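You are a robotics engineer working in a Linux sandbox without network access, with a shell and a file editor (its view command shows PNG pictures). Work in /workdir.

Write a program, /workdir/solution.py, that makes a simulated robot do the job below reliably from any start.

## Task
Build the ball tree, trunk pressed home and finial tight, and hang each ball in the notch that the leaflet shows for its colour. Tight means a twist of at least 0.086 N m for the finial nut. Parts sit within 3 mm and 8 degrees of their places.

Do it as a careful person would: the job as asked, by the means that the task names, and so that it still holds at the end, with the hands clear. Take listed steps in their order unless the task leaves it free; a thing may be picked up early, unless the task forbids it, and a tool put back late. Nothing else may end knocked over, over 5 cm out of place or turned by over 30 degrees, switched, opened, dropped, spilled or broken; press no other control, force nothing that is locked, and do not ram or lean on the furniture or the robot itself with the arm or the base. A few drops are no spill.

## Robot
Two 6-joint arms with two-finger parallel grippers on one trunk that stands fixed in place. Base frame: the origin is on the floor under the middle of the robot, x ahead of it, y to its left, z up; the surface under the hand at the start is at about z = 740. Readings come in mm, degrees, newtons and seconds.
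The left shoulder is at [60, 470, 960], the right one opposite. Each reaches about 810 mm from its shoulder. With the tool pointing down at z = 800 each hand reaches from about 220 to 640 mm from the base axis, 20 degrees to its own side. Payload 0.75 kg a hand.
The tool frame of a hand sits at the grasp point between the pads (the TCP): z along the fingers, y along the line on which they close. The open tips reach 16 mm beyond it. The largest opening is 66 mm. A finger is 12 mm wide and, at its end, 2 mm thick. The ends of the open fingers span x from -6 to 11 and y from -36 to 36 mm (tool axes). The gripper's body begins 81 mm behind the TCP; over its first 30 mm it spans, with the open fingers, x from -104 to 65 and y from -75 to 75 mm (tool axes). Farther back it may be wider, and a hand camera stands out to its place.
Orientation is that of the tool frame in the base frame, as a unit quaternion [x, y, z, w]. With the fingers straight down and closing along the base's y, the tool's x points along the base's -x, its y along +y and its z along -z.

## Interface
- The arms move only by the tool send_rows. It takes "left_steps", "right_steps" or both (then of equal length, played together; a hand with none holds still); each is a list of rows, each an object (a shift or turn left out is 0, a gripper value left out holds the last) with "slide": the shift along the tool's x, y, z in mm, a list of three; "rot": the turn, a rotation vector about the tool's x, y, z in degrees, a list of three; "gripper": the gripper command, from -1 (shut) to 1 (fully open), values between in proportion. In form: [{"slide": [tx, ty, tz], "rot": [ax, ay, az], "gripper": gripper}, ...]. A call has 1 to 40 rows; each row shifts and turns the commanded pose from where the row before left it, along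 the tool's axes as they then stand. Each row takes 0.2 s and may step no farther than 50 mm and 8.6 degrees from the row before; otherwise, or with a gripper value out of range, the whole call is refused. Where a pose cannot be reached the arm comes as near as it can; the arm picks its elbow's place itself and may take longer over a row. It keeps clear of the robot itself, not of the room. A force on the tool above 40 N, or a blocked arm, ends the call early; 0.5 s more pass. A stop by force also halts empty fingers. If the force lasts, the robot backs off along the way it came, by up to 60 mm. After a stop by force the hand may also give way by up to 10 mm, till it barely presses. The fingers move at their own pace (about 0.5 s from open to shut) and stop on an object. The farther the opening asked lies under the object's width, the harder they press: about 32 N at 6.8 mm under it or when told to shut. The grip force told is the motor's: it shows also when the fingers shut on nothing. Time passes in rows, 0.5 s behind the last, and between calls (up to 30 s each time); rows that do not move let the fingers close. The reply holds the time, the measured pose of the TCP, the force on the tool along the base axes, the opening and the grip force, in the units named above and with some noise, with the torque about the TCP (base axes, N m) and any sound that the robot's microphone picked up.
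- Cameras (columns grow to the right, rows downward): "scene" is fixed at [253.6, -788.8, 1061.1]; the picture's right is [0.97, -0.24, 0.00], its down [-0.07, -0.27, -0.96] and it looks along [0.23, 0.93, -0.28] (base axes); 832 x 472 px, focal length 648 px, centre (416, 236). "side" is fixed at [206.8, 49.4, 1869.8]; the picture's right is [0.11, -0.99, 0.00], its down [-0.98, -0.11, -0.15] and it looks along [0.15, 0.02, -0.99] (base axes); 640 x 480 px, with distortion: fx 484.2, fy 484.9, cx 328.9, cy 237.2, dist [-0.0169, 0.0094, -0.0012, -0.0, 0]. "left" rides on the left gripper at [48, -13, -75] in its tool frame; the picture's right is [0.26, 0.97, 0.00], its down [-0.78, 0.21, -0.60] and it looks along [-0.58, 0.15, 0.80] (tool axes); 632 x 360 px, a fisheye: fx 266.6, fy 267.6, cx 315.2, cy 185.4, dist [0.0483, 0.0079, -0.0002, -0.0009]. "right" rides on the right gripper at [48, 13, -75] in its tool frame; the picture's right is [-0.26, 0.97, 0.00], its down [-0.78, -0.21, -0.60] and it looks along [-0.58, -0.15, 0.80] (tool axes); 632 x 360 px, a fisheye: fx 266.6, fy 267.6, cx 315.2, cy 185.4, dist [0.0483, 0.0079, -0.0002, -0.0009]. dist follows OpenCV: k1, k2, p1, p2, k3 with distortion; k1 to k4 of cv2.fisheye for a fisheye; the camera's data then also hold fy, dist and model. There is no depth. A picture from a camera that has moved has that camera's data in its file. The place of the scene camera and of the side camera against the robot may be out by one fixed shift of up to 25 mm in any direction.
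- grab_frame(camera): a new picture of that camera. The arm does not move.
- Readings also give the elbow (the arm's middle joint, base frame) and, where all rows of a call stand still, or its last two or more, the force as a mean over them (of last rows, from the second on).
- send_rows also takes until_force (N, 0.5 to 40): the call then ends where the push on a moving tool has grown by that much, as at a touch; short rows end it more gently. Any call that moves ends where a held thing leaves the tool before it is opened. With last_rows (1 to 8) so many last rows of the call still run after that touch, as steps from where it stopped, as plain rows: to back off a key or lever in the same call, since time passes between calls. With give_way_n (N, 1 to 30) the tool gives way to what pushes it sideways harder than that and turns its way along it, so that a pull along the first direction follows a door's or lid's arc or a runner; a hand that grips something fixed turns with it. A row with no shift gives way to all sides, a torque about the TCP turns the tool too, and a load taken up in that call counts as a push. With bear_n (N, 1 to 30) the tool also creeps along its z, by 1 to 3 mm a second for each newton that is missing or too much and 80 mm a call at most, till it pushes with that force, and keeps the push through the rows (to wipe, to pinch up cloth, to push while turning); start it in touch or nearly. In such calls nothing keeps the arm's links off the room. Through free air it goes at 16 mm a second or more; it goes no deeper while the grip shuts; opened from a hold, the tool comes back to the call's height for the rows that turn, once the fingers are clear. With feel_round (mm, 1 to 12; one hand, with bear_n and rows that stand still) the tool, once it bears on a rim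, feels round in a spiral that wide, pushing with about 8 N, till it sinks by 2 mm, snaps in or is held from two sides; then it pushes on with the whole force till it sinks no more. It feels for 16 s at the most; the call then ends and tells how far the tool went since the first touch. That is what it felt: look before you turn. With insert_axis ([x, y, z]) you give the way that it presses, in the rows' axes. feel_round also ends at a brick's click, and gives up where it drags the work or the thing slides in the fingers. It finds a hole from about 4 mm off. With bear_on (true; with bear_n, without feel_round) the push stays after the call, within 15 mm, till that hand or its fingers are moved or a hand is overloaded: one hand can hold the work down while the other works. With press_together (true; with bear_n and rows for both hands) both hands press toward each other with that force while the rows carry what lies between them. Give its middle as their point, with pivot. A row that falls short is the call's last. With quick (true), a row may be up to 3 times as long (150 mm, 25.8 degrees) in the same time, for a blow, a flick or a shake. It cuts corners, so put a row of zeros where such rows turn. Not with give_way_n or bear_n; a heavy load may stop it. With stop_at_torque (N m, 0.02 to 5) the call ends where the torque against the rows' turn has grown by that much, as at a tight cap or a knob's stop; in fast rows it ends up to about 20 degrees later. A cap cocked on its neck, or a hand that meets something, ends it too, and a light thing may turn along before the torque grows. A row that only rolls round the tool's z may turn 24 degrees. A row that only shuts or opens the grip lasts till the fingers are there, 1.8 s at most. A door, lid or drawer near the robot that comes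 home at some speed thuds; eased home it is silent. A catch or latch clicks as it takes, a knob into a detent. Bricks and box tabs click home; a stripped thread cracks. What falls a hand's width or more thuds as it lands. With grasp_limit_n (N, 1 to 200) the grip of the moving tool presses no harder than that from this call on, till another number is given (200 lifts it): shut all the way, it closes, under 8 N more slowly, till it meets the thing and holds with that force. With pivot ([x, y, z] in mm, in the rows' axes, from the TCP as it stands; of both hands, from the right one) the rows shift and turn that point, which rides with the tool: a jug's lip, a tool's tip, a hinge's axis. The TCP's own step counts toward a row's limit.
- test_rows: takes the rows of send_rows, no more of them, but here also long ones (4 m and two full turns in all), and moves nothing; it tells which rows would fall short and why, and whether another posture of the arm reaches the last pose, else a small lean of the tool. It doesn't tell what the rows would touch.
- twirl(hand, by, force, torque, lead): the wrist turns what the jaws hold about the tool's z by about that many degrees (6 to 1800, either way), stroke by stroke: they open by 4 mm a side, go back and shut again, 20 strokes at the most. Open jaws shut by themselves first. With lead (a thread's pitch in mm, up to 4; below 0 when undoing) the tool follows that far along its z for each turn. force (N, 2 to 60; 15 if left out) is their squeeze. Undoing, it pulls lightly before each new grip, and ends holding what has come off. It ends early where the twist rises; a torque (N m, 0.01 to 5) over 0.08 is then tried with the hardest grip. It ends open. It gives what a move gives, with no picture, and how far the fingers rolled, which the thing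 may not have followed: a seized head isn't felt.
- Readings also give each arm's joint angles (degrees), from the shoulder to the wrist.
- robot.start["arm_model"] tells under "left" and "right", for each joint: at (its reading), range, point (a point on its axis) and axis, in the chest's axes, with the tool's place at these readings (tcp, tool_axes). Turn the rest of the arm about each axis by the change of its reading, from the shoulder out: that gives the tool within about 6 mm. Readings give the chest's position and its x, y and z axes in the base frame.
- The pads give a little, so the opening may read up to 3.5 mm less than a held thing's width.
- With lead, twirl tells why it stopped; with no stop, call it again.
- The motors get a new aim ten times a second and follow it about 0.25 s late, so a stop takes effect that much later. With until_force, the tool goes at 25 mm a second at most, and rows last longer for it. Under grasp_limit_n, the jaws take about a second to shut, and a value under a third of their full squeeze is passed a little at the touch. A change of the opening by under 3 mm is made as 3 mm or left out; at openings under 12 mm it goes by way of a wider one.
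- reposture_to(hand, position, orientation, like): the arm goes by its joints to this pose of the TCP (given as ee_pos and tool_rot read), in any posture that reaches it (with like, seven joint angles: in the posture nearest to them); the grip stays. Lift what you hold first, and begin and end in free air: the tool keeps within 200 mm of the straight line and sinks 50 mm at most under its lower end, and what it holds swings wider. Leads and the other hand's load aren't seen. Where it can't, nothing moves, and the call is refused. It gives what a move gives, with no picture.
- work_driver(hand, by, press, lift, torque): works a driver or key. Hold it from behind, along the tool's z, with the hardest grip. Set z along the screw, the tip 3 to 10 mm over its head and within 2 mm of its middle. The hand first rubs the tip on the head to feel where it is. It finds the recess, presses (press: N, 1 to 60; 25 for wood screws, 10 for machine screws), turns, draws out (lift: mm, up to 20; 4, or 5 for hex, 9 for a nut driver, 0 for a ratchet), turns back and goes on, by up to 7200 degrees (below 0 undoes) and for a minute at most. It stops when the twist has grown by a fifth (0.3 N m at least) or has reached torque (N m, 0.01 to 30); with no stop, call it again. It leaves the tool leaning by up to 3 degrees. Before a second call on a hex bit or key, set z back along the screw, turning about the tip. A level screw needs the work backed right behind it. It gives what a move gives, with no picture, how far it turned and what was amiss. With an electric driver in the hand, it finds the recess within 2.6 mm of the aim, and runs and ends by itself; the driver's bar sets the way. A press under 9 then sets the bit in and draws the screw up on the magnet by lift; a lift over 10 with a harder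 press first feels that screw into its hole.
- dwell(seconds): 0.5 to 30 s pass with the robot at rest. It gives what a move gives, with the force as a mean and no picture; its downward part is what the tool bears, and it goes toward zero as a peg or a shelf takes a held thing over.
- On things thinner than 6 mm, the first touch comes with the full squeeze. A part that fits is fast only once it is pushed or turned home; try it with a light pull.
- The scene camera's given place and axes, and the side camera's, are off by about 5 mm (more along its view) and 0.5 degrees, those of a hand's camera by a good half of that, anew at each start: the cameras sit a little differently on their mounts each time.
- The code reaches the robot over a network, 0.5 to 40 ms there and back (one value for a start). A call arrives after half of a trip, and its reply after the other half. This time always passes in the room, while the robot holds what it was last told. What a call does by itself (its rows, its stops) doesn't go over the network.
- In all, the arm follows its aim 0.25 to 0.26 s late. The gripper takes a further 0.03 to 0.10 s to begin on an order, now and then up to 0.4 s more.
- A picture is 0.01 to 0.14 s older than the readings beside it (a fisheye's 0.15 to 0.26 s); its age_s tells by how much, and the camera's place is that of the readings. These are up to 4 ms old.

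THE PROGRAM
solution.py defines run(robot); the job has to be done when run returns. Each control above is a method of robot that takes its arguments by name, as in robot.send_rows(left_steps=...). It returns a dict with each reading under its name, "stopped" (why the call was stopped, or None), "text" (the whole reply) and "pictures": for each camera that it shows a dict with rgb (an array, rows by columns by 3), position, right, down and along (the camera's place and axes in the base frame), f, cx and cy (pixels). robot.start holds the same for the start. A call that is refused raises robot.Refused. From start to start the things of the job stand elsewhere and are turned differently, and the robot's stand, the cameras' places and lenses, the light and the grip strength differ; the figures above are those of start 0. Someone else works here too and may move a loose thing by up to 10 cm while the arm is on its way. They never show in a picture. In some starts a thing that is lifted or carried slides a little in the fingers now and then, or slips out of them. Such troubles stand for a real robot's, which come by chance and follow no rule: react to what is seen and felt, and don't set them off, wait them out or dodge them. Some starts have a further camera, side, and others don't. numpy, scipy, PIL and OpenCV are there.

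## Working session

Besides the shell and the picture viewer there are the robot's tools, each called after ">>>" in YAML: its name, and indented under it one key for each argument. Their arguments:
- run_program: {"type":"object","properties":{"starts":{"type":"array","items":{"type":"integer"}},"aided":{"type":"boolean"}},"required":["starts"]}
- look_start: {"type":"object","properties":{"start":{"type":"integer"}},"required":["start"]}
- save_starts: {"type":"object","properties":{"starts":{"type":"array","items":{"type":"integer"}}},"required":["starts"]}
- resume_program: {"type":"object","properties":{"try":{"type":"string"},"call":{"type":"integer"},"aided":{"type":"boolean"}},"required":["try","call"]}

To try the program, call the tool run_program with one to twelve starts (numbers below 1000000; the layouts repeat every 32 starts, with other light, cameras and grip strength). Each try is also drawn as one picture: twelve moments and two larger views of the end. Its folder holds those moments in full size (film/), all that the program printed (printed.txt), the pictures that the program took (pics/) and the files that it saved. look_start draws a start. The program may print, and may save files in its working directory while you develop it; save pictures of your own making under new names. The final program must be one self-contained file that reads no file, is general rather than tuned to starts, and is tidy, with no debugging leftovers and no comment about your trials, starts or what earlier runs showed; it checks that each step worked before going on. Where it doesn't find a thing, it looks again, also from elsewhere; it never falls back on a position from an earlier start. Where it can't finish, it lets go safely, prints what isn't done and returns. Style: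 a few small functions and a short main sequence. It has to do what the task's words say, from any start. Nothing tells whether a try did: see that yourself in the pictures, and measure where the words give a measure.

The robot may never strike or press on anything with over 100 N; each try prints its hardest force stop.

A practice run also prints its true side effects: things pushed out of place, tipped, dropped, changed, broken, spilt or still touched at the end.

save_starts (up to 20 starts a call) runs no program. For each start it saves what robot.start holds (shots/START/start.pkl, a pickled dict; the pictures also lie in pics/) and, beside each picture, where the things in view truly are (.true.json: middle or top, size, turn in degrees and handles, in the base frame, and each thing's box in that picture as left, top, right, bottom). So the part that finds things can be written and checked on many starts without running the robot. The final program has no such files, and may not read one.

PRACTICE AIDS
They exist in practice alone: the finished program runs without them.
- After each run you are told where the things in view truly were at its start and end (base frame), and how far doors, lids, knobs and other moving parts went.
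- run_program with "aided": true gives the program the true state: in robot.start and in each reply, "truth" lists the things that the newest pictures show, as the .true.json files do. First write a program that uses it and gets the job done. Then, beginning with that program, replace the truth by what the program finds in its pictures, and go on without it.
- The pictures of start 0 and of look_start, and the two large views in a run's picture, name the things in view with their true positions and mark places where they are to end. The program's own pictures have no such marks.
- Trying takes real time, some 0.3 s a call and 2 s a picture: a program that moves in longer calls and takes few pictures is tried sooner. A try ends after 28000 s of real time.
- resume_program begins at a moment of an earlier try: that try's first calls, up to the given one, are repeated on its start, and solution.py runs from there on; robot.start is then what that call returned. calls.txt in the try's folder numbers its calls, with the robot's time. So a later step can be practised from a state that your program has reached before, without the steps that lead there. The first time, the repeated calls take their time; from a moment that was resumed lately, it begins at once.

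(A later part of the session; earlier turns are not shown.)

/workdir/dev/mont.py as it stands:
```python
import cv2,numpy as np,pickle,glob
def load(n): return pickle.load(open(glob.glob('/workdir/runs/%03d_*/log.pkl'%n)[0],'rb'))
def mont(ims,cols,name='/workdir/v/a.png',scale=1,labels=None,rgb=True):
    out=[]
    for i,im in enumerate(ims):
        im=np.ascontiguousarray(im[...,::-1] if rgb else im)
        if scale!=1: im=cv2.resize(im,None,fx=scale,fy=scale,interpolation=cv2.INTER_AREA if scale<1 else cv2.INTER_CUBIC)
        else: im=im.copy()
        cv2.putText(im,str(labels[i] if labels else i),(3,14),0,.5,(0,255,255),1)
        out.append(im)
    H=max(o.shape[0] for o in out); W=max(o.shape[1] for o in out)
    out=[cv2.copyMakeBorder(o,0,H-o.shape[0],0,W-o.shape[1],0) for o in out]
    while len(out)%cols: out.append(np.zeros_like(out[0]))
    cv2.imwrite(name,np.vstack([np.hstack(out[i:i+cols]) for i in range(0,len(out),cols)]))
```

```bash
cd /workdir; cat src/90_job.py dev/tail.py; cat dev/tr.sh dev/mk.sh
```

```text
# ---------------------------------------------------------------- the job

def take_in_place(scene, thing, grips):
    """Closes the left hand on a thing that stays where it is."""
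    hand = scene.hands[0]
    costs = grip_costs(hand, thing.pose, grips, scene.room(aim=thing))
    if not np.isfinite(costs).any():
        raise Trouble("the hand cannot get at the %s" % thing.kind.name)
    take(scene, thing, hand, grips, grips.poses[costs.argmin()])
    return hand


def press_home(scene):
    """Presses the trunk plumb into its socket until it is heard to snap in, and a little more."""
    hand = take_in_place(scene, scene.base, PRESS_GRIPS)
    start, bias, home = at(hand.pose), hand.bias, 0
    for _ in range(40):
        if home < 3 and hand.force[2] < 33:
            hand.nudge(start * FLAT + (at(hand.pose) - 5) * Z)
            home += any(each.snapped for each in scene.hands)
    hand.ease(bias)
    hand.release(PRESS_GRIPS.opening)
    back_off(hand)
    if not home:
        raise Trouble("the trunk does not snap home")
    return True


def move_tree(scene, grips):
    """Moves the tree if there is a much better place for it."""
    base = scene.base

    def step():
        if not base.holder:
            examine(scene, base)
        places = stations(scene, grips)
        if not base.holder:
            now = station_costs(scene, base.middle[None], heading(axis(base.pose, 0))[None])
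            if now < places.costs.min() + 25:
                return True
        plan = plan_move(scene, base, places)
        if not plan:
            raise Trouble("there is no place for the tree")
        move_once(scene, base, plan)
        return not base.holder and (examine(scene, base) or True)

    persist(scene, step)


def screw_stroke(hand, nut, twists):
    """Turns the gripped nut on as far as the wrist goes, and notes the twists. Tells whether it is tight."""
    while hand.q[5] < JOINT_HIGH[5] - 25:
        hand.send([shift(-Z * 16 / 360) @ hand.command @ about(Z, 16)], learn=False)
        twists.append(-hand.twist)
        if len(twists) > 12 and np.mean(twists[-2:]) > np.median(twists[:-2]) + .135:
            return True
    return False


def tighten(scene, nut):
    """Screws the finial down stroke by stroke, with a slight push, until it holds well over the twist asked for."""
    hand, twists = take_in_place(scene, nut, NUT_TOP_GRIPS), []
    for _ in range(14):
        hand.grip(NUT_TOP_GRIPS.opening)
        hand.send([hand.command @ about(Z, (-150 - hand.q[5]) * k / 2) for k in (1, 2)], learn=False)
        hand.trim(placed(nut.pose, Z * 8))
        hand.grip(0)
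        if abs(hand.width - NUT_TOP_GRIPS.width + 1) > 4.5:
            raise Trouble("the fingers missed the finial")
        hand.send([shift(-Z * 3) @ hand.command], learn=False)
        tight = screw_stroke(hand, nut, twists)
        nut.local = put_at(nut.local, Z * max(NUT_LOOSE - len(twists) * 16 / 360, NUT_TIGHT))
        if tight:
            hand.grip(NUT_TOP_GRIPS.opening)
            back_off(hand)
            return True
    raise Trouble("the finial does not get tight")


def build_tree(scene):
    """Builds the tree as the leaflet shows. Returns its lower and its upper arm."""
    base, quarters = scene.base, np.arange(0, 360, 90)
    persist(scene, lambda: examine(scene, base) or True)
    bring(scene, scene.trunk, socket(base))
    persist(scene, lambda: press_home(scene))
    move_tree(scene, PRESS_GRIPS)
    lower = scene.loose(ARM)[0]
    bring(scene, lower, on_trunk(base, LOWER_ARM, HUB_HIGH / 2, about(Z, quarters[::2]), HUB_GRIPS))
    bring(scene, scene.loose(BEAD)[0], on_trunk(base, LOWER_BEAD, BEAD_HIGH / 2, about(Z, quarters), BEAD_GRIPS))
    upper = scene.loose(ARM)[0]
    bring(scene, upper, on_trunk(base, UPPER_ARM, HUB_HIGH / 2, about(Z, quarters[1::2]), HUB_GRIPS))
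    move_tree(scene, SHANK_TOP_GRIPS)
    bring(scene, scene.loose(BEAD)[0], on_trunk(base, UPPER_BEAD, BEAD_HIGH / 2, about(Z, quarters), BEAD_GRIPS))
    nut = scene.loose(NUT)[0]
    bring(scene, nut, on_stud(base))
    persist(scene, lambda: tighten(scene, nut))
    move_tree(scene, TREE_GRIPS)
    return lower, upper


def open_notches(scene, halves):
    """The innermost empty notch on each half of an arm, with the kind of ball that belongs there."""
    taken = [thing.seat[0] for thing in scene.things if thing.seat]
    empty = [[(kind, place) for kind, place in half if place not in taken] for half in halves]
    return [half[0] for half in empty if half]


def look_over(scene):
    """Looks over the finished tree, and examines any ball that does not show."""
    views = close_views(scene, placed(scene.base.pose, Z * LOWER_BEAD))
    for ball in scene.base.family:
        if ball.kind in BALL_KINDS and colour_share(views, ball.kind, ball.middle) < .25:
            examine(scene, ball)
    return True


def hang_balls(scene, lower, upper):
    """Hangs the balls as the leaflet shows. One that gives too much trouble is tried again after the others."""
    halves = [[(BALLS[inner], notch(arm, side, INNER)), (BALLS[outer], notch(arm, side, OUTER))]
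              for arm, inner, outer in ((lower, "red", "cream"), (upper, "blue", "yellow")) for side in (0, 180)]
    failures = collections.Counter()
    while free := open_notches(scene, halves):
        ball = min(scene.loose(*dict(free)), key=lambda ball: (failures[ball], BALL_KINDS.index(ball.kind)))
        if failures[ball] > 1:
            raise Trouble("the %s could not be hung" % ball.kind.name)
        try:
            bring(scene, ball, *[place for kind, place in free if kind is ball.kind])
        except Trouble:
            failures[ball] += 1
            persist(scene, lambda: empty_hands(scene))
            move_tree(scene, TREE_GRIPS)
        if not open_notches(scene, halves):
            persist(scene, lambda: look_over(scene))


def stand_down(scene):
    """Lets go of all things and takes the hands out of the way."""
    scene.stale = False
    with contextlib.suppress(Trouble):
        persist(scene, lambda: empty_hands(scene), 2)
    for hand in scene.hands:
        with contextlib.suppress(Trouble):
            if hand.load:
                let_go(hand, hand.load.pose)
            hand.park(scene.room())


def survey(robot):
    """Finds all things on the table, if need be from other sides."""
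    hands = [Hand(robot, side) for side in SHOULDER]
    for _ in range(3):
        try:
            return Scene(hands)
        except Trouble as trouble:
            print("Trouble: %s." % trouble)


def run(robot):
    scene = survey(robot)
    if not scene:
        return print("Nothing is done: not all parts were found.")
    try:
        hang_balls(scene, *build_tree(scene))
        print("The tree is built and all balls hang.")
    except Trouble as trouble:
        rest = [thing.kind.name for thing in scene.things if thing.kind not in SUPPORTS and thing.root is not scene.base]
        print("Not done: %s. Not on the tree: %s." % (trouble, ", ".join(rest) or "nothing"))
    stand_down(scene)


# ================================================================ practice harness
import os, pickle, time, traceback
np.set_printoptions(suppress=True, precision=1, linewidth=200)
class Logged:
    def __init__(s, robot):
        s._r = robot; s.start = robot.start; s.Refused = robot.Refused; s._f = open('log.pk', 'wb'); s.n = 0; s._w('start', {}, robot.start)
        s.truth = robot.start.get('truth'); s.out = open('out.txt', 'w'); s.t = 0; s.scene = None; s.cpu = time.process_time()
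    def _w(s, name, k, r):
        r = dict(r); r['pictures'] = {c: dict(p, rgb=cv2.imencode('.png', p['rgb'])[1]) for c, p in r['pictures'].items()}
        pickle.dump((name, k, r), s._f); s._f.flush()
    def note(s, **k): pickle.dump(('note', k, {}), s._f); s._f.flush()
    def say(s, *a): _print('[%d %ds]' % (s.n, s.t), *a, file=s.out, flush=True)
    def __getattr__(s, name):
        def call(**k):
            if name == 'grab_frame' and s.scene: s.note(state=_state(s.scene))
            r = getattr(s._r, name)(**k); s.n += 1; s._w(name, k, r); s.truth = r.get('truth') or s.truth; s.t = r.get('time', s.t)
            if r.get('stopped'): s.say('STOP', r['stopped'], r['left_contact_force'], r['right_contact_force'])
            for key in r:
                if 'sound' in key or 'heard' in key: s.say('SOUND', r[key])
            return r
        return call
_print = print
_LIMIT = 8
_RESUME = _EXPERIMENT = None
def print(*a):
    _R.say('>>', *a); _print(*a); _R.troubles = _R.__dict__.get('troubles', 0) + 1
    if _R.troubles >= _LIMIT and a[0].startswith('Trouble'): raise _Enough()
class _Enough(Exception): pass
def _state(sc):
    ix = lambda h: None if h is None else h.side if isinstance(h, Hand) else sc.things.index(h)
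    seat = lambda t: t.seat and (ix(t.seat[0].holder), t.seat[0].sites[t.seat[1]], t.seat[0].entry, t.seat[0].lead)
    return dict(things=[(t.kind.name, ix(t.holder), t.local.copy(), t.rest.copy()) for t in sc.things], seats=[seat(t) for t in sc.things], stale=sc.stale,
                order=[[ix(p) for p in t.parts] for t in sc.things],
                hands=[dict(errors=h.errors.copy(), tones=h.table_tones, sent=h.sent, bias=h.bias, snapped=h.snapped, parked=h.parked, grips=[k for k, v in globals().items() if v is h.grips and v is not None and k.isupper()]) for h in sc.hands])
def _show(p): return '%s x%.0f z(%.0f>%.0f)' % (at(p), heading(axis(p, 0)), heading(axis(p, 2)), angle(axis(p, 2), Z))
def _true(t):
    word = {'arm': 'notched', 'trunk': 'tree trunk'}.get(t.kind.name, t.kind.name)
    c = placed(t.pose, Z * {'base': -14, 'trunk': 90, 'finial': 3.5, 'board': -10, 'block': -13}.get(t.kind.name, -27 if t.kind in BALL_KINDS else 0))
    L = [u for u in _R.truth or [] if word in u['name']]
    if not L: return ''
    u = min(L, key=lambda u: norm(u['centre'] - c)); return 'true%+.0f%+.0f%+.0f y%d t%d' % (*(u['centre'] - c), u['yaw'], u['tilt'])
def _name(v): return next(k for k, w in globals().items() if w is v and k.isupper())
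_fits = []
_fit_init = Fit.__init__
def _fi(self, *a, **k): _fit_init(self, *a, **k); _fits.append(self); del _fits[:-200]
Fit.__init__ = _fi
def _wrap(name, after=None, before=None):
    f = globals()[name]
    def g(*a, **k):
        pre = before(*a, **k) if before else None
        r = f(*a, **k)
        if after: after(r, pre, *a, **k)
        return r
    globals()[name] = g
def _delta(a, b): return '%s %.1fdeg' % (at(b) - at(a), norm(turn_vector(inverse(a) @ b)))
def _pre_load(view, hand): _fits.clear(); return hand.load.local
_wrap('refit_load', lambda r, pre, view, hand: _R.say('   load', '%.2f max%.2f/%d' % (_fits[0].score, max(f.score for f in _fits), len(_fits)), _delta(pre, hand.load.local), 'w%.1f' % hand.width, _true(hand.load)), _pre_load)
def _pre_sight(views, t): _fits.clear(); return t.pose
_wrap('sight', lambda r, pre, views, t: _R.say('   sight', t.kind.name, ' '.join('%.2f/%.1f' % (f.match, f.seen) for f in _fits[:1] + _fits[1 + 7 * sum(p.kind is ARM for p in t.root.parts):]), _delta(pre, t.pose), '' if r else 'FAILED'), _pre_sight)
_wrap('fit_on_entry', lambda r, pre, views, t: _R.say('   entry %.2f' % r.score, placed(inverse(t.seat[0].site(t.seat[1])), at(r.pose))))
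_wrap('locate', lambda r, pre, kind, views, *a: _R.scene and _R.say('   locate', kind.name, '%.2f' % r.score, _show(r.pose)))
_wrap('examine', lambda r, pre, sc, t: _R.say('  examined', t.kind.name, _true(t)))
def _lean(p): return angle(axis(p, 2), -Z)
def _plan(sc, t, p):
    end = p.places.site(p.site) @ p.turn
    return '%s %s %s cost%.0f lean%.0f>%.0f to %s %s' % (t.kind.name, p.hand.side, _name(p.grips), p.cost, _lean(t.pose @ p.grip), _lean(end @ p.grip), p.places.holder.kind.name if p.places.holder else 'table', _show(end))
_wrap('pick', lambda r, pre, sc, t, p: _R.say('  picked', _true(t)), lambda sc, t, p: _R.say(' PICK', _plan(sc, t, p)))
_wrap('put', None, lambda sc, t, p: _R.say(' PUT', _plan(sc, t, p)))
_creep = Hand.creep
def _sk(self, start, goal, pace, point=0 * Z):
    n = _R.n; r = _creep(self, start, goal, pace, point); _R.say('   creep', placed(self.pose, point) - goal, 'n%d' % (_R.n - n), self.force, 'STUCK' if r > .7 else ''); return r
Hand.creep = _sk
_wrap('goes_in', lambda r, pre, p, t: r or _R.say('   CAUGHT', _true(t), _true(_R.scene.trunk)))
def _aim(r, pre, sc, t, p): _R.say('   aimed %.2f/%d' % (_fits[-1].score, _fits[-1].good.sum()), lead_points(p)[1] - pre[0], 'yaw%.1f' % turn_vector(_fits[-1].pose @ inverse(pre[1]))[2], _yaws(sc))
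def _yaws(sc):
    o = []
    for a in [sc.trunk] + [a for a in sc.base.parts if a.kind is ARM]:
        T = [t for t in _R.truth or [] if ('notched' if a.kind is ARM else 'trunk') in t['name'] and (a.kind is TRUNK or abs(t['centre'][2] - at(a.pose)[2]) < 10)]
        o.append('%+.0f' % ((heading(axis(a.pose, 0)) - T[0]['yaw'] + 45) % 90 - 45) if T else '-')
    return 'dy ' + ' '.join(o)
_wrap('aim', _aim, lambda sc, t, p: (lead_points(p)[1], p.places.holder.pose))
_wrap('believed', lambda r, pre, v, t, f: t.kind in BALL_KINDS and _R.say('   share %.2f' % colour_share(v, t.kind, placed(f.pose, t.kind.middle))))
_wrap('find_again', lambda r, pre, v, t, a: _R.say('   found' if r else '   NOT FOUND', t.kind.name, _delta(pre, t.pose), _true(t)), lambda v, t, a: t.pose)
_wrap('move_aside', lambda r, pre, sc, o: r and _R.say('MOVED ASIDE'))
_wrap('look_again', None, lambda sc: _R.say('LOOK AGAIN'))
_wrap('screw_stroke', lambda r, pre, h, n, tw: _R.say('   twists', len(tw), ' '.join('%d' % (100 * x) for x in tw[pre:]), h.force, _true(n)), lambda h, n, tw: len(tw))
for _n in ('bring', 'press_home', 'move_tree', 'tighten', 'put_back', 'stand_down'):
    _wrap(_n, None, lambda sc, *a, _n=_n: _R.say(_n.upper(), a[0].kind.name if a and isinstance(a[0], Thing) else '', 'cpu%d' % (time.process_time() - _R.cpu)))
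_places = []
_places_init = Places.__init__
def _pi(self, *a, **k):
    _places_init(self, *a, **k)
    if self.keeps: _places.append(self)
Places.__init__ = _pi
_KINDS = {k.name: k for k in [BASE, BOARD, BLOCK, TRUNK] + PARTS}
def _restore(sc, st, goals=()):
    T = sc.things; H = {h.side: h for h in sc.hands}; sc.stale = st.get('stale', False); sc.troubled = False
    if not T: T += [Thing(_KINDS[k], loc) for k, _, loc, _ in st['things']]
    for x in T + sc.hands: x.parts = []
    for i, (t, (_, ho, loc, rest)) in enumerate(zip(T, st['things'])):
        t.holder = None if ho is None else H[ho] if isinstance(ho, str) else T[ho]; t.local, t.rest, t.seat = loc, rest, None
        if t.holder: t.holder.parts.append(t)
        s = st.get('seats', [None] * len(T))[i]
        if s:
            same = [g for g in list(goals) + _places[::-1] if g.holder is T[s[0]] and np.allclose(g.sites[0], s[1])]
            t.seat = (same[0] if same else Places(T[s[0]], s[1], np.eye(4), s[2], [], lead=s[3])), 0
    for h, d in zip(sc.hands, st['hands']):
        h.errors, h.table_tones, h.grips = d['errors'], d['tones'], globals().get(d['grips'][0]) if d['grips'] else None
        h.sent, h.bias, h.snapped, h.parked = d.get('sent', d.get('command')), d.get('bias', np.eye(4)), d.get('snapped', False), d['parked']
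    sc.base, sc.board, sc.block, sc.trunk = [[t for t in T if t.kind is k][0] for k in (BASE, BOARD, BLOCK, TRUNK)]
def _notes():
    out = []; n = 0
    with open('/workdir/runs/%03d_start%d/log.pk' % _RESUME[:2], 'rb') as f:
        while True:
            try: name, k, r = pickle.load(f)
            except Exception: return out
            if name == 'note': n = k.get('offset', n); out.append(dict(k, n=n))
            elif name != 'start': n += 1
_top = dict(k=0, depth=0, notes=[], until=-1)
def _toplevel(name):
    f = globals()[name]
    def g(sc, *a, **kw):
        if _top['depth']: return f(sc, *a, **kw)
        _top['k'] += 1; k = _top['k']; goals = [x for x in a if isinstance(x, Places)]
        if k < _top['until']:
            st = next(n for n in _top['notes'] if n.get('end') == k); _restore(sc, st['state'], goals); _R.note(end=k, state=st['state']); return st.get('result')
        if k == _top['until']: _restore(sc, _top['check'], goals)
        _top['depth'] += 1
        try: r = f(sc, *a, **kw)
        finally: _top['depth'] -= 1
        _R.note(end=k, state=_state(sc), result=r if isinstance(r, bool) else None); return r
    globals()[name] = g
_persist = persist
def persist(sc, step, *a, **k):
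    def logged(): _R.note(check=_top['k'], state=_state(sc)); return step()
    return _persist(sc, logged, *a, **k)
for _n in ('bring', 'move_tree', 'persist'): _toplevel(_n)
_scene_init = Scene.__init__
def _si(self, hands):
    if _RESUME:
        N = _top['notes'] = _notes(); first = next(n for n in N if 'top' in n); self.hands, self.things, self.top, self.walls = hands, [], first['top'], first['walls']
        _restore(self, first['state']); _R.n = _RESUME[2]; _R.note(offset=_R.n)
        last = [n for n in N if 'state' in n and n['n'] <= _R.n and ('check' in n or _EXPERIMENT)][-1]
        if _EXPERIMENT: _R.scene = self; _R.note(top=self.top, walls=self.walls); _restore(self, last['state']); _EXPERIMENT(self); raise _Enough()
        assert last['n'] == _R.n, last['n']
        _top['until'], _top['check'] = last['check'], last['state']
    else: _scene_init(self, hands)
    _R.scene = self; _R.note(top=self.top, walls=self.walls, state=_state(self))
    _R.say('SCENE', *[h.errors for h in hands])
Scene.__init__ = _si
_run = run
def run(robot):
    global _R
    _R = Logged(robot)
    try: _run(_R)
    except _Enough: pass
    except Exception: _R.say('CRASH', traceback.format_exc()[-900:]); raise
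    finally: _R.say('END cpu%d' % (time.process_time() - _R.cpu))
#!/bin/bash
# tr.sh RUN START [context lines]
grep -B${3:-5} ">>\|CRASH" /workdir/runs/$(printf %03d $1)_start$2/out.txt | cut -c1-${4:-170}
#!/bin/bash
# mk.sh [final | RUN START CALL [experiment file]]
cd /workdir; cat src/*.py > solution.py; [ "$1" = final ] || cat dev/tail.py >> solution.py
[ -n "$3" ] && echo "_RESUME = ($1, $2, $3)" >> solution.py
[ -n "$4" ] && cat $4 >> solution.py
python3 -c "import solution" && wc -l solution.py
```

```bash
cd /workdir; cat src/30_outlines.py src/32_fit.py src/45_calibrate.py src/50_search.py
```

```text
# ---------------------------------------------------------------- outlines of the parts
# An outline is an array with a row for each point: place, tangent, outward direction and kind of edge.

WOOD, HOLE, BRASS, ANY, BY_FINGER = range(5)
BASE_HIGH, BOARD_HIGH, BLOCK_HIGH, HUB_HIGH, BEAD_HIGH = 28, 20, 26, 14, 32
TENON, COLLAR, SHANK_TOP, STUD_TOP = 20, 96, 186, 199
BALL, RING, RING_BORE, RING_UP, TAIL = 21, 15, 13.3, 40, 29
BOARD_HOLES = np.array([[x, y, 0] for x in (-102, -34, 34, 102) for y in (-36, 36)])
NUT_PROFILE = [(12, 0), (13.5, 3), (13.5, 13), (12.3, 21), (7.5, 29), (.5, 35)]


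def outline(points, tangent, outward, kind):
    shape = points.shape
    return np.c_[points, np.broadcast_to(tangent, shape), np.broadcast_to(outward, shape), np.full(shape[0], kind)]


def moved(rows, pose):
    return np.c_[placed(pose, rows[:, :3]), rows[:, 3:6] @ pose[:3, :3].T, rows[:, 6:9] @ pose[:3, :3].T, rows[:, 9]]


def segment(a, b, outward, kind, step):
    n = max(2, int(norm(b - a) / step))
    return outline(a + np.outer(np.arange(1, n + 1) / (n + 1), b - a), unit(b - a), outward, kind)


def circle(centre, radius, kind, n):
    out = spokes(n)
    return outline(centre + out * radius, np.cross(Z, out), -out if kind == HOLE else out, kind)


def square_hole(z, half):
    return np.concatenate([segment(Z * z + half * (a - b), Z * z + half * (a + b), -a, HOLE, 1.2)
                           for a, b in ((X, Y), (Y, X), (-X, Y), (-Y, X))])


def box(low, high, eye, step):
    corners = np.array([low, high], float)
    seen = np.array([eye < corners[0], eye > corners[1]])
    rows = [np.zeros((0, 10))]
    for k, u, v in itertools.product(range(3), (0, 1), (0, 1)):
        i, j = (k + 1) % 3, (k + 2) % 3
        if seen[u, i] != seen[v, j]:
            ends, out = corners.copy(), np.zeros(3)
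            ends[:, i], ends[:, j], out[i], out[j] = corners[u, i], corners[v, j], 2 * u - 1, 2 * v - 1
            rows.append(segment(*ends, out, WOOD, step))
    return np.concatenate(rows)


def lathe(profile, eye, kind=WOOD, n=48, step=2):
    """The silhouette of a convex turned shape; its profile lists (radius, height) from the bottom up."""
    rz = np.array([(0, profile[0][1]), *profile, (0, profile[-1][1])], float)
    normal = unit(np.diff(rz, axis=0)[:, ::-1] * [1, -1])
    out, rows = spokes(n), []
    seen = normal[:, :1] * (out @ eye - rz[:-1, :1]) + normal[:, 1:] * (eye[2] - rz[:-1, 1:]) > 0
    for i in range(1, len(rz) - 1):
        rim, mean = out[seen[i - 1] != seen[i]], normal[i - 1] + normal[i]
        rows.append(outline(rim * rz[i, 0] + Z * rz[i, 1], np.cross(Z, rim), rim * mean[0] + Z * mean[1], kind))
        c = (rz[i, 0] - normal[i, 1] * (eye[2] - rz[i, 1]) / (normal[i, 0] + 1e-9)) / (norm(eye[:2]) + 1e-9)
        for sign in (-1, 1) if abs(c) < 1 and i < len(rz) - 2 else ():
            e = axis(about(Z, heading(eye) + sign * np.degrees(np.arccos(c))), 0)
            ends = np.outer(rz[i:i + 2, 0], e) + np.outer(rz[i:i + 2, 1], Z)
            rows.append(segment(*ends, e * normal[i, 0] + Z * normal[i, 1], kind, step))
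    return np.concatenate(rows)


def sphere(centre, radius, eye, n=48):
    axes, k = frame(eye - centre, [.3, .9, .1]), min(radius / norm(eye - centre), .99)
    out, sight = placed(axes, spokes(n)), axis(axes, 2)
    return outline(centre + radius * (out * np.sqrt(1 - k * k) + sight * k), np.cross(sight, out), out, ANY)


def behind_sphere(points, centre, radius, eye):
    way = unit(points - eye)
    along = np.minimum(way @ (centre - eye), norm(points - eye))
    return norm(eye + way * along[:, None] - centre) < radius


def base_outline(eye):
    """Origin: the mouth of the socket."""
    return np.concatenate([lathe([(70, -24), (70, -3), (67, 0)], eye, n=96), square_hole(0, 7.2)])


def board_outline(eye):
    """Origin: the middle of the top."""
    return np.concatenate([box([-135, -66, -BOARD_HIGH], [135, 66, 0], eye, 6)]
                          + [circle(hole, 10.8, HOLE, 16) for hole in BOARD_HOLES])


def block_outline(eye):
    """Origin: the middle of the top."""
    return box([-45, -45, -BLOCK_HIGH], [45, 45, 0], eye, 3)


def trunk_outline(eye):
    """Origin: the shoulder above the tenon."""
    collar, top = circle(Z * COLLAR, 12, ANY, 32), SHANK_TOP - 1.6
    rows = [lathe([(12, 0), (12, COLLAR)], eye, ANY, 32, 6), collar[collar[:, :2] @ eye[:2] > 144],
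            lathe([(2.9, SHANK_TOP), (2.9, STUD_TOP)], eye, ANY, n=12)]
    for a, b in zip(spokes(4), np.roll(spokes(4), 1, 0)):
        if max(a @ eye, b @ eye) > 5:
            rows.append(segment(5 * (a + b) + Z * 135, 5 * (a + b) + Z * top, a + b, BY_FINGER, 3))
            rows.append(segment(5 * (a + b) + Z * COLLAR, 5 * (a + b) + Z * 135, a + b, ANY, 5))
        if a @ eye > 5:
            rows += [segment(half * (a - b) + Z * z, half * (a + b) + Z * z, Z, BY_FINGER, 1)
                     for half, z in ((5, top), (3.5, SHANK_TOP))]
    return np.concatenate(rows)


def arm_outline(eye):
    """Origin: the middle of the hub. The bar runs along x."""
    rows = [box([-13, -13, -7], [13, 13, 7], eye, 1.5), square_hole(7 * np.sign(eye[2]), 5.5)]
    for sign, (a, b) in itertools.product((-1, 1), ((20, 62), (78, 114), (130, 140))):
        piece = box([min(sign * a, sign * b), -3, -7], [max(sign * a, sign * b), 3, 5], eye, (b - a) / 9)
        rows.append(piece[(abs(piece[:, 3]) > .5) | (abs(piece[:, 0]) > 139)])
    return np.concatenate(rows)


def bead_outline(eye):
    """Origin: the middle."""
    ball, top = sphere(0 * Z, 20.3, eye), BEAD_HIGH / 2 * np.sign(eye[2])
    face = [circle(Z * top, 12.5, WOOD, 32), square_hole(top, 5.5)] if abs(eye[2]) > 25 else []
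    return np.concatenate([ball[abs(ball[:, 2]) < BEAD_HIGH / 2]] + face)


def nut_outline(eye):
    """Origin: the middle. The tip points along z."""
    return lathe([(r, z - 14) for r, z in NUT_PROFILE], eye)


def ring_outline(eye):
    """Origin: the middle of the ring, whose axis is x. The ball lies along -z."""
    out = np.roll(spokes(32), 1, axis=1)
    out = out[out[:, 2] > -.9]
    tangent, rows = np.cross(X, out), []
    across = unit(np.cross(tangent, out * RING - eye))
    for way in (across, -across):
        radius = np.where((way * out).sum(1) > 0, RING, RING_BORE)
        rows.append(outline(out * radius[:, None] + X * 2.2 * np.sign(way[:, :1]), tangent, way, BRASS))
    rows = np.concatenate(rows)
    return rows[~behind_sphere(rows[:, :3], -Z * RING_UP, BALL + 1, eye)]


def ball_outline(eye):
    return np.concatenate([ring_outline(eye), sphere(-Z * RING_UP, BALL, eye)])


def fingertips_outline(_):
    """Origin: the TCP of the open hand."""
    rows = []
    for side in (-1, 1):
        a, b, c, d = np.array([[-1.55, 33, 17.4], [8.9, 33, 17.4], [-12.1, 35.7, -14.6], [15, 48.1, -14.6]]) * [1, side, 1]
        rows += [segment(a, c, Y * side + .3 * X, HOLE, 2.4), segment(b, d, -Y * side - X, HOLE, 2.6),
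                 segment(a, b, -Z, HOLE, 1.3)]
    return np.concatenate(rows)


# ---------------------------------------------------------------- fitting outlines to pictures

def find_edges(view, rows, reach):
    """Seeks an edge across each outline point: normals, pixels found, their weights, and what is in sight."""
    points, kind = rows[:, :3], rows[:, 9:]
    uv = view.project(points)
    side = np.cross(rows[:, 3:6], points - view.eye)
    side = unit(side * np.sign((side * rows[:, 6:9]).sum(1))[:, None])
    tangent = unit(view.project(points + .2 * rows[:, 3:6]) - uv)
    normal = tangent[:, ::-1] * [1, -1]
    normal *= np.sign(((view.project(points + .2 * side) - uv) * normal).sum(1))[:, None]
    steps = np.arange(-reach - 1.5, reach + 1.6, .5)
    line = uv[:, None] + normal[:, None] * steps[:, None]
    profile = sum(sample(view.channels, line + tangent[:, None] * k) for k in (-1, 0, 1)) / 3
    light, red, green = np.moveaxis(profile[:, :-4] - profile[:, 4:], 2, 0) / (profile[..., 0].mean(1)[:, None] + 15)
    size = np.sqrt(light ** 2 + red ** 2 + 2 * green ** 2)
    edge = np.select([kind == WOOD, kind == HOLE, kind == BRASS],
                     [np.maximum(red, 0) + .15 * size, light, .7 * red + green], size).clip(0)
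    steps, hidden = steps[2:-2], sample(view.hidden, line[:, 2:-2], 2) > np.where(kind == BY_FINGER, 1.1, .1)
    peak = np.pad((edge[:, 1:-1] >= edge[:, :-2]) & (edge[:, 1:-1] > edge[:, 2:]), ((0, 0), (1, 1)))
    merit = (peak & ~hidden) * (np.minimum(edge, .35) + .1 * edge) * (1 - .5 * (steps / (reach + .5)) ** 2)
    i, k = merit.argmax(1).clip(1, len(steps) - 2), np.arange(len(uv))
    a, b, c = edge[k, i - 1], edge[k, i], edge[k, i + 1]
    offset = steps[i] + .5 * np.clip(.5 * (a - c) / (a - 2 * b + c - 1e-9), -.5, .5)
    seen = ~hidden[:, len(steps) // 2]
    return normal, uv + normal * offset[:, None], np.clip((b - .04) / .16, 0, 1) * (merit[k, i] > 0) * seen, seen


class Fit:
    """The pose near a guess at which an outline meets the edges in some views, and a score from 0 to 1.

    The spread tells how far the guess may be out: mm along, then degrees about the axes of the pivot.
    """

    def __init__(self, views, shape, guess, spread, reaches=(8, 5, 3, 2, 2), pivot=None):
        prior, change = np.diag(1 / np.array(spread, float) ** 2), np.zeros(6)
        self.pose, self.pivot = guess, shift(at(guess)) if pivot is None else pivot
        for reach in reaches:
            slope, error, weight, seen = map(np.concatenate, zip(*[self.measure(v, shape, reach) for v in views]))
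            step = np.zeros(6)
            for scale in (reach / 2, reach / 3, reach / 4, reach / 4):
                trust = weight / (1 + ((error - slope @ step) / scale) ** 2) ** 2 / max(.5, scale) ** 2
                step = np.linalg.solve(slope.T @ (slope * trust[:, None]) + prior,
                                       slope.T @ (trust * error) - prior @ change)
            change += step
            self.pose = self.pivot @ shift(change[:3]) @ turn(change[3:]) @ inverse(self.pivot) @ guess
        self.good = weight * (abs(error - slope @ step) < 1 + .3 * (len(views) > 1))
        self.seen = seen.mean()
        self.score = self.good.sum() / max(seen.sum(), .25 * len(seen))
        self.match = self.good.sum() / max(seen.sum(), min(.25 * len(seen), 20))

    def measure(self, view, shape, reach):
        own = shape(placed(inverse(self.pose), view.eye))
        rows = moved(own, self.pose)
        normal, found, weight, seen = find_edges(view, rows, reach)
        self.edges = own[:, :3], normal, found
        uv = view.project(rows[:, :3])
        slope = np.stack([((view.project(rows[:, :3] + .1 * axis(self.pivot, k)) - uv) * normal).sum(1) / .1
                          for k in range(3)], 1)
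        slope = np.c_[slope, np.radians(np.cross(placed(inverse(self.pivot), rows[:, :3]), slope))]
        return slope, ((found - uv) * normal).sum(1), weight, seen


# ---------------------------------------------------------------- the errors of the readings

ERROR_SPREAD = np.r_[1, 1, 1, 3, 3, 3, [3] * 3, [3] * 3, [.3] * 3]


def fingertip_sighting(view):
    view = copy.copy(view)
    view.hidden = 0 * view.hidden
    return view, None, Fit([view], fingertips_outline, view.tool, [3, 3, 3, .3, .3, .3], (16, 12, 8, 5, 3, 2, 2))


def calibrate(sightings):
    """Adjusts the hands' errors and the things' places until all sightings (view, thing, fit) agree."""
    views = list(dict.fromkeys(view for view, _, _ in sightings))
    hands = list(dict.fromkeys(view.hand for view in views))
    guesses = {thing: thing.pose for _, thing, _ in sightings if thing}
    sightings = sightings + [fingertip_sighting(next(v for v in views if v.hand is hand)) for hand in hands]
    edges = [[part[fit.good > .5][::2] for part in fit.edges] for _, _, fit in sightings]

    def misses(values):
        errors, moves = np.split(values, [15 * len(hands)])
        for hand, part in zip(hands, errors.reshape(-1, 15)):
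            hand.errors = part * ERROR_SPREAD
        for thing, (x, y, z, yaw) in zip(guesses, moves.reshape(-1, 4)):
            level = thing.kind.level + z * (8 if thing.kind in BALL_KINDS else .2)
            middle = placed(guesses[thing], thing.kind.middle) * FLAT + [30 * x, 30 * y, TABLE + level]
            thing.pose = thing.kind.posed(middle, about(Z, 10 * yaw) @ put_at(guesses[thing], 0 * Z))
        for view in views + [view for view, thing, _ in sightings if not thing]:
            view.place()
        return [((view.project(placed(thing.pose if thing else view.tool, points)) - found) * normal).sum(1)
                / np.sqrt(len(points) + 1) for (view, thing, _), (points, normal, found) in zip(sightings, edges)]

    start = np.concatenate([hand.errors / ERROR_SPREAD for hand in hands] + [np.zeros(4 * len(guesses))])
    misses(least_squares(lambda v: np.r_[5 * np.concatenate(misses(v)), v], start, loss="soft_l1", max_nfev=12).x)


# ---------------------------------------------------------------- finding things

CELL = 2.5
GRID = np.stack(np.meshgrid(np.arange(180, 920, CELL), np.arange(-620, 920, CELL), [TABLE], indexing="ij"), -1)[:, :, 0]


def learn_table_tones(hand, views):
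    points = brick([300, -150, TABLE], [620, 550, TABLE], 10)
    tones = np.concatenate([sample(view.tones, view.project(points)) for view in views])
    hand.table_tones = np.median(tones[tones[:, 2] > np.percentile(tones[:, 2], 90) - .6], 0)


def draw_hull(image, points):
    hull = cv2.convexHull(points.round().astype(np.int32))
    return cv2.polylines(cv2.fillConvexPoly(image, hull, 1), [hull], True, 1, 3)


def coverage(views, colour, points, known=()):
    """How much of a colour the views show at these points. What the known things hide counts as not seen."""
    total, weight = 0, 1e-3
    for view in views:
        hidden, uv, sight = view.hidden.copy(), view.project(points), view.eye - points
        for thing in known:
            draw_hull(hidden, view.project(thing.points))
        seen = (sample(hidden, uv, 1) == 0) * (sight[..., 2] * 300 / norm(sight) ** 2) ** 4
        total, weight = total + seen * sample(view.colour(colour), uv), weight + seen
    return (total / weight).astype(np.float32)


def colour_share(views, kind, middles):
    """How much of its colour the views show for a round thing with its middle at each of these places."""
    return coverage(views, kind.colour, middles[..., None, :] + globe(13)).mean(-1)


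def stencil(kind, yaw):
    """A filter that is positive on a thing's footprint and negative on a rim around it."""
    points = placed(kind.posed(0 * Z, about(Z, yaw) @ kind.postures[0]), kind.body)[:, :2]
    cells = ((points - 1.5 * unit(points)) / CELL).round().astype(int)
    half = abs(cells).max() + 8
    inside = np.zeros((2 * half + 1,) * 2, np.float32)
    inside[tuple((cells + half).T)] = 1
    inside = cv2.morphologyEx(inside, cv2.MORPH_CLOSE, np.ones((5, 5)))
    rim = cv2.dilate(inside, np.ones((11, 11))) - cv2.dilate(inside, np.ones((3, 3)))
    return inside / inside.sum() - rim / rim.sum()


def around(place, radius):
    distances = norm((GRID - place) * FLAT)
    return distances < distances.min() + radius


def search(kind, views, allowed, known=()):
    """The place and yaw at which the views show a footprint best, within the allowed cells, and how well."""
    rows, columns = np.nonzero(allowed)
    margin = int(norm(kind.body - kind.middle).max() / CELL) + 6
    window = tuple(slice(max(k.min() - margin, 0), k.max() + margin) for k in (rows, columns))
    points = GRID[window] + Z * kind.level
    known = [thing for thing in known if thing.kind.colour == kind.colour or thing.kind not in SUPPORTS]
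    cover = coverage(views, kind.colour, points, known)
    peaks = [cv2.minMaxLoc(cv2.filter2D(cover, -1, stencil(kind, yaw), borderType=cv2.BORDER_CONSTANT),
                           allowed[window].astype(np.uint8))[1::2] + (yaw,) for yaw in kind.yaws]
    likeness, (column, row), yaw = max(peaks)
    return points[row, column], yaw, likeness


def shows(view, thing):
    """The share of a thing that is in a view, if that is from near enough."""
    sight = view.eye - thing.middle
    return (sample(view.hidden, view.project(thing.points), 1) == 0).mean() * (norm(sight) < 520) * (angle(sight, Z) < 55)


def best_views(views, point, count=3):
    """The views that show a point from nearest and most freely."""
    def merit(view):
        sight = view.eye - point
        return (sample(view.hidden, view.project(point + 25 * spokes(12)), 1) == 0).mean() * sight[2] / norm(sight) ** 2
    return sorted(views, key=merit)[-count:]


def sphere_centre(views, place):
    """The place near by at which a sphere has most table or wood just outside its rim and least inside."""
    places = place + brick([-13, -13, -13], [13, 13, 19], 2)
    merit = -.002 * norm(places - place)
    for view in views:
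        out = placed(frame(view.eye - place, [.3, .9, .1]), spokes(32))
        ground = cv2.GaussianBlur(view.colour("table") + view.colour("wood"), (0, 0), 1.2)
        for side in (-1, 1):
            merit += side * sample(ground, view.project(places[:, None] + out * (BALL + 2 * side))).mean(1)
    return at(Fit(views, lambda eye: sphere(0 * Z, BALL, eye), shift(places[merit.argmax()]), [3] * 6, (5, 3, 2)).pose)


def brass_on_ring(views, poses):
    """From 0 to 1: how well the rings of balls at these poses cover the brass in the views."""
    rings, merit = placed(poses, RING_POINTS), 0
    for view in views:
        uv, sight = view.project(rings), placed(poses, -Z * RING_UP)[..., None, :] - view.eye
        unseen = (angle(rings - view.eye, sight) < np.degrees(BALL / norm(sight))) | (sample(view.hidden, uv, 1) > 0)
        brass, table = (cv2.GaussianBlur(view.colour(name), (0, 0), .8) for name in ("brass", "table"))
        glint = sample(table, view.project(placed(poses, .7 * RING_POINTS))) - sample(table, uv)
        merit += np.where(unseen, .3, np.maximum(sample(brass, uv), .7 * glint)).mean(-1)
    return merit / len(views) - (rings[..., 2].min(-1) < TABLE - 5)


def locate_ball(views, starts):
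    merit, fits = brass_on_ring(views, starts), []
    for _ in range(6):
        start = starts[merit.argmax()]
        merit[(norm(at(starts) - at(start)) < 9) & (abs(axis(starts, 0) @ axis(start, 0)) > .97)] = -1
        fits.append(Fit(views, ball_outline, start, [3, 3, 3, 6, 6, 6], (4, 3, 2, 2)))
        edges = Fit(views, ring_outline, fits[-1].pose, [.1] * 6, (2,)).good.sum() / 58 / len(views)
        fits[-1].score = (edges + brass_on_ring(views, fits[-1].pose)) / 2
    return max(fits, key=lambda fit: fit.score)


def locate(kind, views, place, yaw=0):
    """The best fit of a loose thing whose middle is near the place, in whichever posture."""
    spread, reaches = [7, 7, 2, .5, .5, 20 if len(kind.postures) > 1 else 4], (12, 8, 6, 4, 2, 2)
    if kind.colour != "wood":
        place, spread, reaches = sphere_centre(views, place), [1.5, 1.5, 1.5, 1, 1, 20], (5, 4, 3, 2, 2)
    starts = kind.posed(place, about(Z, yaw) @ kind.postures)
    if kind in BALL_KINDS:
        return locate_ball(views, starts)
    return max((Fit(views, kind.shape, start, spread, reaches) for start in starts), key=lambda fit: fit.score)


def table_top(views, known):
    """The cells of the table that are not under a large stranger such as the leaflet, and points on the walls."""
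    bare = (coverage(views, "table", GRID) > .4).astype(np.uint8)
    _, _, stats, _ = cv2.connectedComponentsWithStats(cv2.erode(bare, np.ones((5, 5))))
    left, near, wide, deep, _ = stats[1 + stats[1:, 4].argmax()]
    for thing in known:
        draw_hull(bare, (thing.points - GRID[0, 0])[:, 1::-1] / CELL)
    top = np.zeros_like(bare)
    top[near:near + deep, left:left + wide] = cv2.morphologyEx(bare, cv2.MORPH_CLOSE, np.ones((35, 35)))[
        near:near + deep, left:left + wide]
    border = cv2.morphologyEx(top, cv2.MORPH_GRADIENT, np.ones((4, 4)))
    border[:near + 20], border[:, :left + 20] = 0, 0
    feet = GRID[::3, ::3][border[::3, ::3] > 0]
    return cv2.erode(top, np.ones((3, 25))) > 0, np.concatenate([feet + (Z + .4 * X) * height for height in range(0, 420, 10)])
```

```bash
cd /workdir; cat dev/lib.py dev/tl.py; ls dev; grep -n "BRING\|MOVE_TREE\|>>\|STOP\|CAUGHT\|LOOK AGAIN\|PUT_BACK\|MOVED" runs/034_start17/out.txt | cut -c1-150
```

```text
import glob,pickle,time,sys,os,json
for _f in sorted(glob.glob('/workdir/src/*.py')): exec(compile(open(_f).read(),_f,'exec'))
from mont import mont
np.set_printoptions(suppress=True,precision=1,linewidth=200)
class Logged:
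    def __init__(s,robot):
        s._r=robot; s.start=robot.start; s.Refused=robot.Refused; s._f=open('log.pk','wb'); s.n=0; s._w('start',{},robot.start); s.truth=robot.start.get('truth'); s.out=open('out.txt','w'); s.t=0
    def _w(s,name,k,r):
        r=dict(r); r['pictures']={c:dict(p,rgb=cv2.imencode('.png',p['rgb'])[1]) for c,p in r['pictures'].items()}
        pickle.dump((name,k,r),s._f); s._f.flush()
    def note(s,**k): pickle.dump(('note',k,{}),s._f)
    def say(s,*a): print('[%d]'%s.n,*a,file=s.out,flush=True)
    def __getattr__(s,name):
        def call(**k):
            r=getattr(s._r,name)(**k); s.n+=1; s._w(name,k,r); s.truth=r.get('truth') or s.truth; s.t=r.get('time',s.t)
            if r.get('stopped'): s.say('STOP',r['stopped'])
            return r
        return call
def rundir(n): return glob.glob('/workdir/runs/%03d_*'%n)[0] if isinstance(n,int) else '/workdir/runs/%03d_start%d'%n
def loadlog(n):
    out=[]
    with open(rundir(n)+'/log.pk','rb') as f:
        while True:
            try: n,k,r=pickle.load(f)
            except EOFError: return out
            for p in r.get('pictures',{}).values(): p['rgb']=cv2.imdecode(p['rgb'],1)
            out.append((n,k,r))
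class Stub: pass
def views(n,cal=True):
    L=loadlog(n); rb=Stub(); rb.start=L[0][2]; H={h:Hand(rb,h) for h in SHOULDER}; out=[]; tag=''; last=L[0][2]; i=0
    for name,k,r in L[1:]:
        if name=='note':
            if 'cal' in k and cal: H[k['h']].errors=k['cal']
            tag=k.get('tag',tag); continue
        i+=1
        if name=='grab_frame':
            c=k['camera']; pic=r['pictures'][c]; v=View(pic,H[c])
            v.pic=pic; v.tag=tag; v.truth=r.get('truth'); v.last=last; v.n=i; v.cam=c; out.append(v)
        elif 'time' in r: last=r
    for v in out: v.place()
    return out
def overlay(v,items,scale=2,crop=None):
    im=cv2.resize(v.rgb.clip(0,255).astype(np.uint8),None,fx=scale,fy=scale,interpolation=cv2.INTER_CUBIC); U=[]
    for shape,pose in items:
        uv=v.project(placed(pose,shape(placed(inverse(pose),v.eye))[:,:3])); U.append(uv)
        for u in uv: cv2.circle(im,tuple(np.round(((u+.5)*scale-.5)*8).astype(int).clip(-99999,99999).tolist()),5,(255,0,255),-1,cv2.LINE_AA,3)
    if crop:
        U=np.concatenate(U); lo=np.clip(U.min(0)-crop,0,[600,330]); hi=np.maximum(U.max(0)+crop,lo+20); a=(lo*scale).astype(int); b=(hi*scale).astype(int); im=im[a[1]:b[1],a[0]:b[0]]
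    return im
def rect(v,o,a,b,ra,rb,s=8,grid=5):
    A=np.arange(ra[0]*s,ra[1]*s)/s; B=np.arange(rb[1]*s,rb[0]*s,-1)/s
    P=np.array(o,float)+A[None,:,None]*np.array(a)+B[:,None,None]*np.array(b)
    im=cv2.remap(v.pic['rgb'],v.project(P).astype(np.float32),None,cv2.INTER_CUBIC)
    for x in range(int(np.ceil(ra[0]/grid))*grid,ra[1],grid):
        for y in range(int(np.ceil(rb[0]/grid))*grid,rb[1],grid): cv2.circle(im,(int((x-ra[0])*s),int((rb[1]-y)*s)),2 if x%(4*grid)==0 and y%(4*grid)==0 else 1,(255,0,255) if x and y else (0,255,0),-1)
    return im
def brief(T,*names):
    return '; '.join('%s %s y%d t%d'%(t['name'],np.int_(t['centre']),t['yaw'],t['tilt']) for t in T or [] if any(n in t['name'] for n in names))
def show(p): return '%s x%.1f z(%.0f>%.1f)'%(at(p),heading(axis(p,0)),heading(axis(p,2)),angle(axis(p,2),Z))
TRUTH0=json.load(open('/workdir/truth0.json'))
def true_things(T):
    """things at their true poses (lying balls: the sphere only roughly)"""
    out=[]
    for t in T:
        n=t['name']; c=np.array(t['centre']); R=about(Z,t['yaw'])
        if n=='tree base': out.append(Thing(BASE,shift(c+Z*14)@R))
        if n=='ball board': out.append(Thing(BOARD,shift(c+Z*10)@R@about(Z,90)))
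        if n=='tree trunk':
            out.append(Thing(TRUNK,shift(c-Z*90)@R))
            if c[2]<857: out.append(Thing(BLOCK,shift(c-Z*90)@R))
        if n=='notched arm': out.append(Thing(ARM,shift(c)@R))
        if n=='green bead': out.append(Thing(BEAD,shift(c)@R))
        if n=='finial nut': out.append(Thing(NUT,shift(c)@R@about(Y,t['tilt'])@shift(-Z*3.5)))
        if n.endswith(' ball'):
            R=R@(about(X,t['tilt']) if 80<t['tilt']<104 else about(Y,t['tilt'])); out.append(Thing(BALLS[n.split()[0]],shift(c)@R@shift(Z*27)))
    return out
class Replay:
    """answers the first n calls from a log, then hands over to the robot"""
    def __init__(s,log,n,robot=None):
        s.L=[l for l in loadlog(log) if l[0]!='note']; s.start=s.L[0][2]; s.n=n; s.i=0; s.robot=robot; s.Refused=robot.Refused if robot else KeyError; s.warned=False
    def __getattr__(s,name):
        def call(**k):
            if s.i>=s.n:
                if s.robot is None: raise SystemExit('log ends')
                return getattr(s.robot,name)(**k)
            s.i+=1; n,k0,r=s.L[s.i]
            if n!=name: raise SystemExit('call %d differs: %s, was %s'%(s.i,name,n))
            if repr(k)!=repr(k0) and not s.warned: s.warned=True; print('call %d has other arguments'%s.i)
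            return r
        return call
LOGS=[(23,0),(23,13)]+[(24,s) for s in (1,2,5,9,14,15,17,23,25,28)]
def calviews(n):
    V=views(n); C=pickle.load(open('/workdir/dev/cal.pk','rb'))
    for v in V: v.hand.errors=C[n[1],v.cam].copy(); v.place()
    return V,true_things(TRUTH0[str(n[1])])
def logged_survey(n):
    V,T=calviews(n); S=[v for v in V if v.tag in('survey','cal')]
    for h in SHOULDER:
        vs=[v for v in S if v.cam==h]; learn_table_tones(vs[0].hand,vs)
    return V,S,T
KINDS={k.name:k for k in [BASE,BOARD,BLOCK,TRUNK,ARM,BEAD,NUT]+BALL_KINDS}
_LOGS={}
def rawlog(n):
    if n not in _LOGS:
        out=[]
        with open(rundir(n)+'/log.pk','rb') as f:
            while True:
                try: out.append(pickle.load(f))
                except (EOFError,pickle.UnpicklingError): break
        _LOGS[n]=out
    return _LOGS[n]
def frame_at(n,call):
    """the scene as the program knew it just before the picture of this call (or the next one)"""
    L=rawlog(n); rb=Stub(); rb.start=L[0][2]; sc=Scene.__new__(Scene); sc.hands=[Hand(rb,h) for h in SHOULDER]; sc.stale=False; i=0; last=L[0][2]
    for name,k,r in L[1:]:
        if name=='note':
            if 'top' in k: sc.top,sc.walls=k['top'],k['walls']
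            if 'state' in k: st=k['state']
            i=k.get('offset',i)
            continue
        i+=1
        if name!='grab_frame': last=r if 'left_ee_pos' in r else last; continue
        if i>=call: break
    H={h.side:h for h in sc.hands}
    for h,d in zip(sc.hands,st['hands']): h.errors=d['errors']; h.table_tones=d['tones']; h.grips=globals().get(d['grips'][0]) if d['grips'] else None; h.read(last)
    sc.things=T=[Thing(KINDS[k_],loc) for k_,_,loc,_ in st['things']]
    for t,(_,ho,_,rest) in zip(T,st['things']):
        t.rest=rest
        if ho is not None: t.holder=H[ho] if isinstance(ho,str) else T[ho]; t.holder.parts.append(t)
    sc.base,sc.board,sc.block,sc.trunk=[[t for t in T if t.kind is k_][0] for k_ in (BASE,BOARD,BLOCK,TRUNK)]
    c=k['camera']; pic=dict(r['pictures'][c]); pic['rgb']=cv2.imdecode(pic['rgb'],1); v=View(pic,H[c]); v.pic=pic; v.truth=r.get('truth'); v.n=i
    return sc,v
def shots(n,calls,scale=1,cols=2,marks=True):
    ims=[];lab=[]
    for c in calls:
        sc,v=frame_at(n if not isinstance(c,tuple) else (n,c[0]),c if not isinstance(c,tuple) else c[1]); lab.append(str(c))
        im=cv2.resize(v.pic['rgb'],None,fx=scale,fy=scale,interpolation=cv2.INTER_CUBIC)
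        for t in sc.things if marks else []:
            for u in v.project(placed(t.pose,t.kind.shape(placed(inverse(t.pose),v.eye))[:,:3])): cv2.circle(im,tuple(np.round((u+.5)*scale-.5).astype(int).clip(-9999,9999).tolist()),0,(255,0,255),-1)
        ims.append(im)
    mont(ims,cols,labels=lab)
import sys; sys.path.insert(0,'/workdir/dev')
from lib import *
def timeline(n,a,b,*names,side='left'):
    i=0; rb=Stub(); L=rawlog(n); rb.start=L[0][2]; H=Hand(rb,side)
    for name,k,r in L[1:]:
        if name=='note':
            i=k.get('offset',i)
            if 'state' in k: H.errors=k['state']['hands'][side=='right']['errors']
            continue
        i+=1
        if a<=i<=b and name!='dwell':
            if name!='grab_frame': H.read(r)
            print(i,name[:4],len(k.get(side+'_steps',[])),at(H.pose),'w%.1f'%H.width,np.round(H.force).astype(int),brief(r.get('truth'),*names))
if __name__=='__main__': timeline((int(sys.argv[1]),int(sys.argv[2])),int(sys.argv[3]),int(sys.argv[4]),*sys.argv[5:])
__pycache__
cal.pk
dry.py
dry2.py
ed.py
edit.py
fr.py
fric.pk
fric.py
fric2.py
fric3.py
fric4.py
fric5.py
fric6.py
fric7.py
fric8.py
fric9.py
lib.py
mk.sh
mont.py
percep.py
reex.py
tail.py
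tl.py
tr.sh
x1.py
6:[84 196s] BRING trunk cpu41
35:[158 302s] MOVE_TREE  cpu50
53:[204 365s] BRING arm cpu57
75:[269 447s] BRING bead cpu66
97:[333 530s] BRING arm cpu72
119:[395 610s] MOVE_TREE  cpu79
137:[446 686s] BRING bead cpu89
159:[507 783s] BRING finial cpu96
213:[836 1217s] MOVE_TREE  cpu110
218:[843 1231s] BRING red ball cpu115
242:[905 1324s] BRING red ball cpu129
282:[1018 1498s] BRING blue ball cpu152
306:[1081 1599s] BRING blue ball cpu166
330:[1146 1696s] BRING cream ball cpu180
354:[1201 1779s] BRING cream ball cpu193
395:[1334 1993s] PUT_BACK  cpu217
407:[1374 2067s] STOP stopped in row 13 (left hand): the force on the tool passed its limit at 40 N (the readings are from after the stop); the comman
408:[1374 2067s] >> Trouble: the left hand was stopped.
409:[1374 2067s] PUT_BACK  cpu227
410:[1384 2080s] STOP stopped in row 2 (left hand): the force on the tool passed its limit at 42 N (the readings are from after the stop); the command
411:[1384 2080s] >> Trouble: the left hand was stopped.
412:[1384 2080s] PUT_BACK  cpu228
413:[1395 2090s] STOP stopped in row 1 (left hand): the force on the tool passed its limit at 43 N (the readings are from after the stop); the command
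414:[1395 2090s] >> Trouble: the left hand was stopped.
415:[1395 2090s] PUT_BACK  cpu228
416:[1406 2101s] STOP stopped in row 1 (left hand): the force on the tool passed its limit at 42 N (the readings are from after the stop); the command
417:[1406 2101s] >> Trouble: the left hand was stopped.
418:[1406 2101s] PUT_BACK  cpu229
419:[1416 2111s] STOP stopped in row 2 (left hand): the force on the tool passed its limit at 40 N (the readings are from after the stop); the command
420:[1416 2111s] >> Trouble: the left hand was stopped.
421:[1416 2111s] PUT_BACK  cpu229
422:[1427 2121s] STOP stopped in row 1 (left hand): the force on the tool passed its limit at 40 N (the readings are from after the stop); the command
423:[1427 2121s] >> Trouble: the left hand was stopped.
424:[1427 2121s] PUT_BACK  cpu230
425:[1439 2132s] STOP stopped in row 1 (left hand): the force on the tool passed its limit at 40 N (the readings are from after the stop); the command
426:[1439 2132s] >> Trouble: the left hand was stopped.
427:[1439 2132s] PUT_BACK  cpu230
429:[1453 2147s] MOVE_TREE  cpu231
447:[1503 2229s] BRING yellow ball cpu248
473:[1557 2310s] BRING yellow ball cpu263
512:[1659 2478s] >> Trouble: the yellow ball is not where it was.
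```

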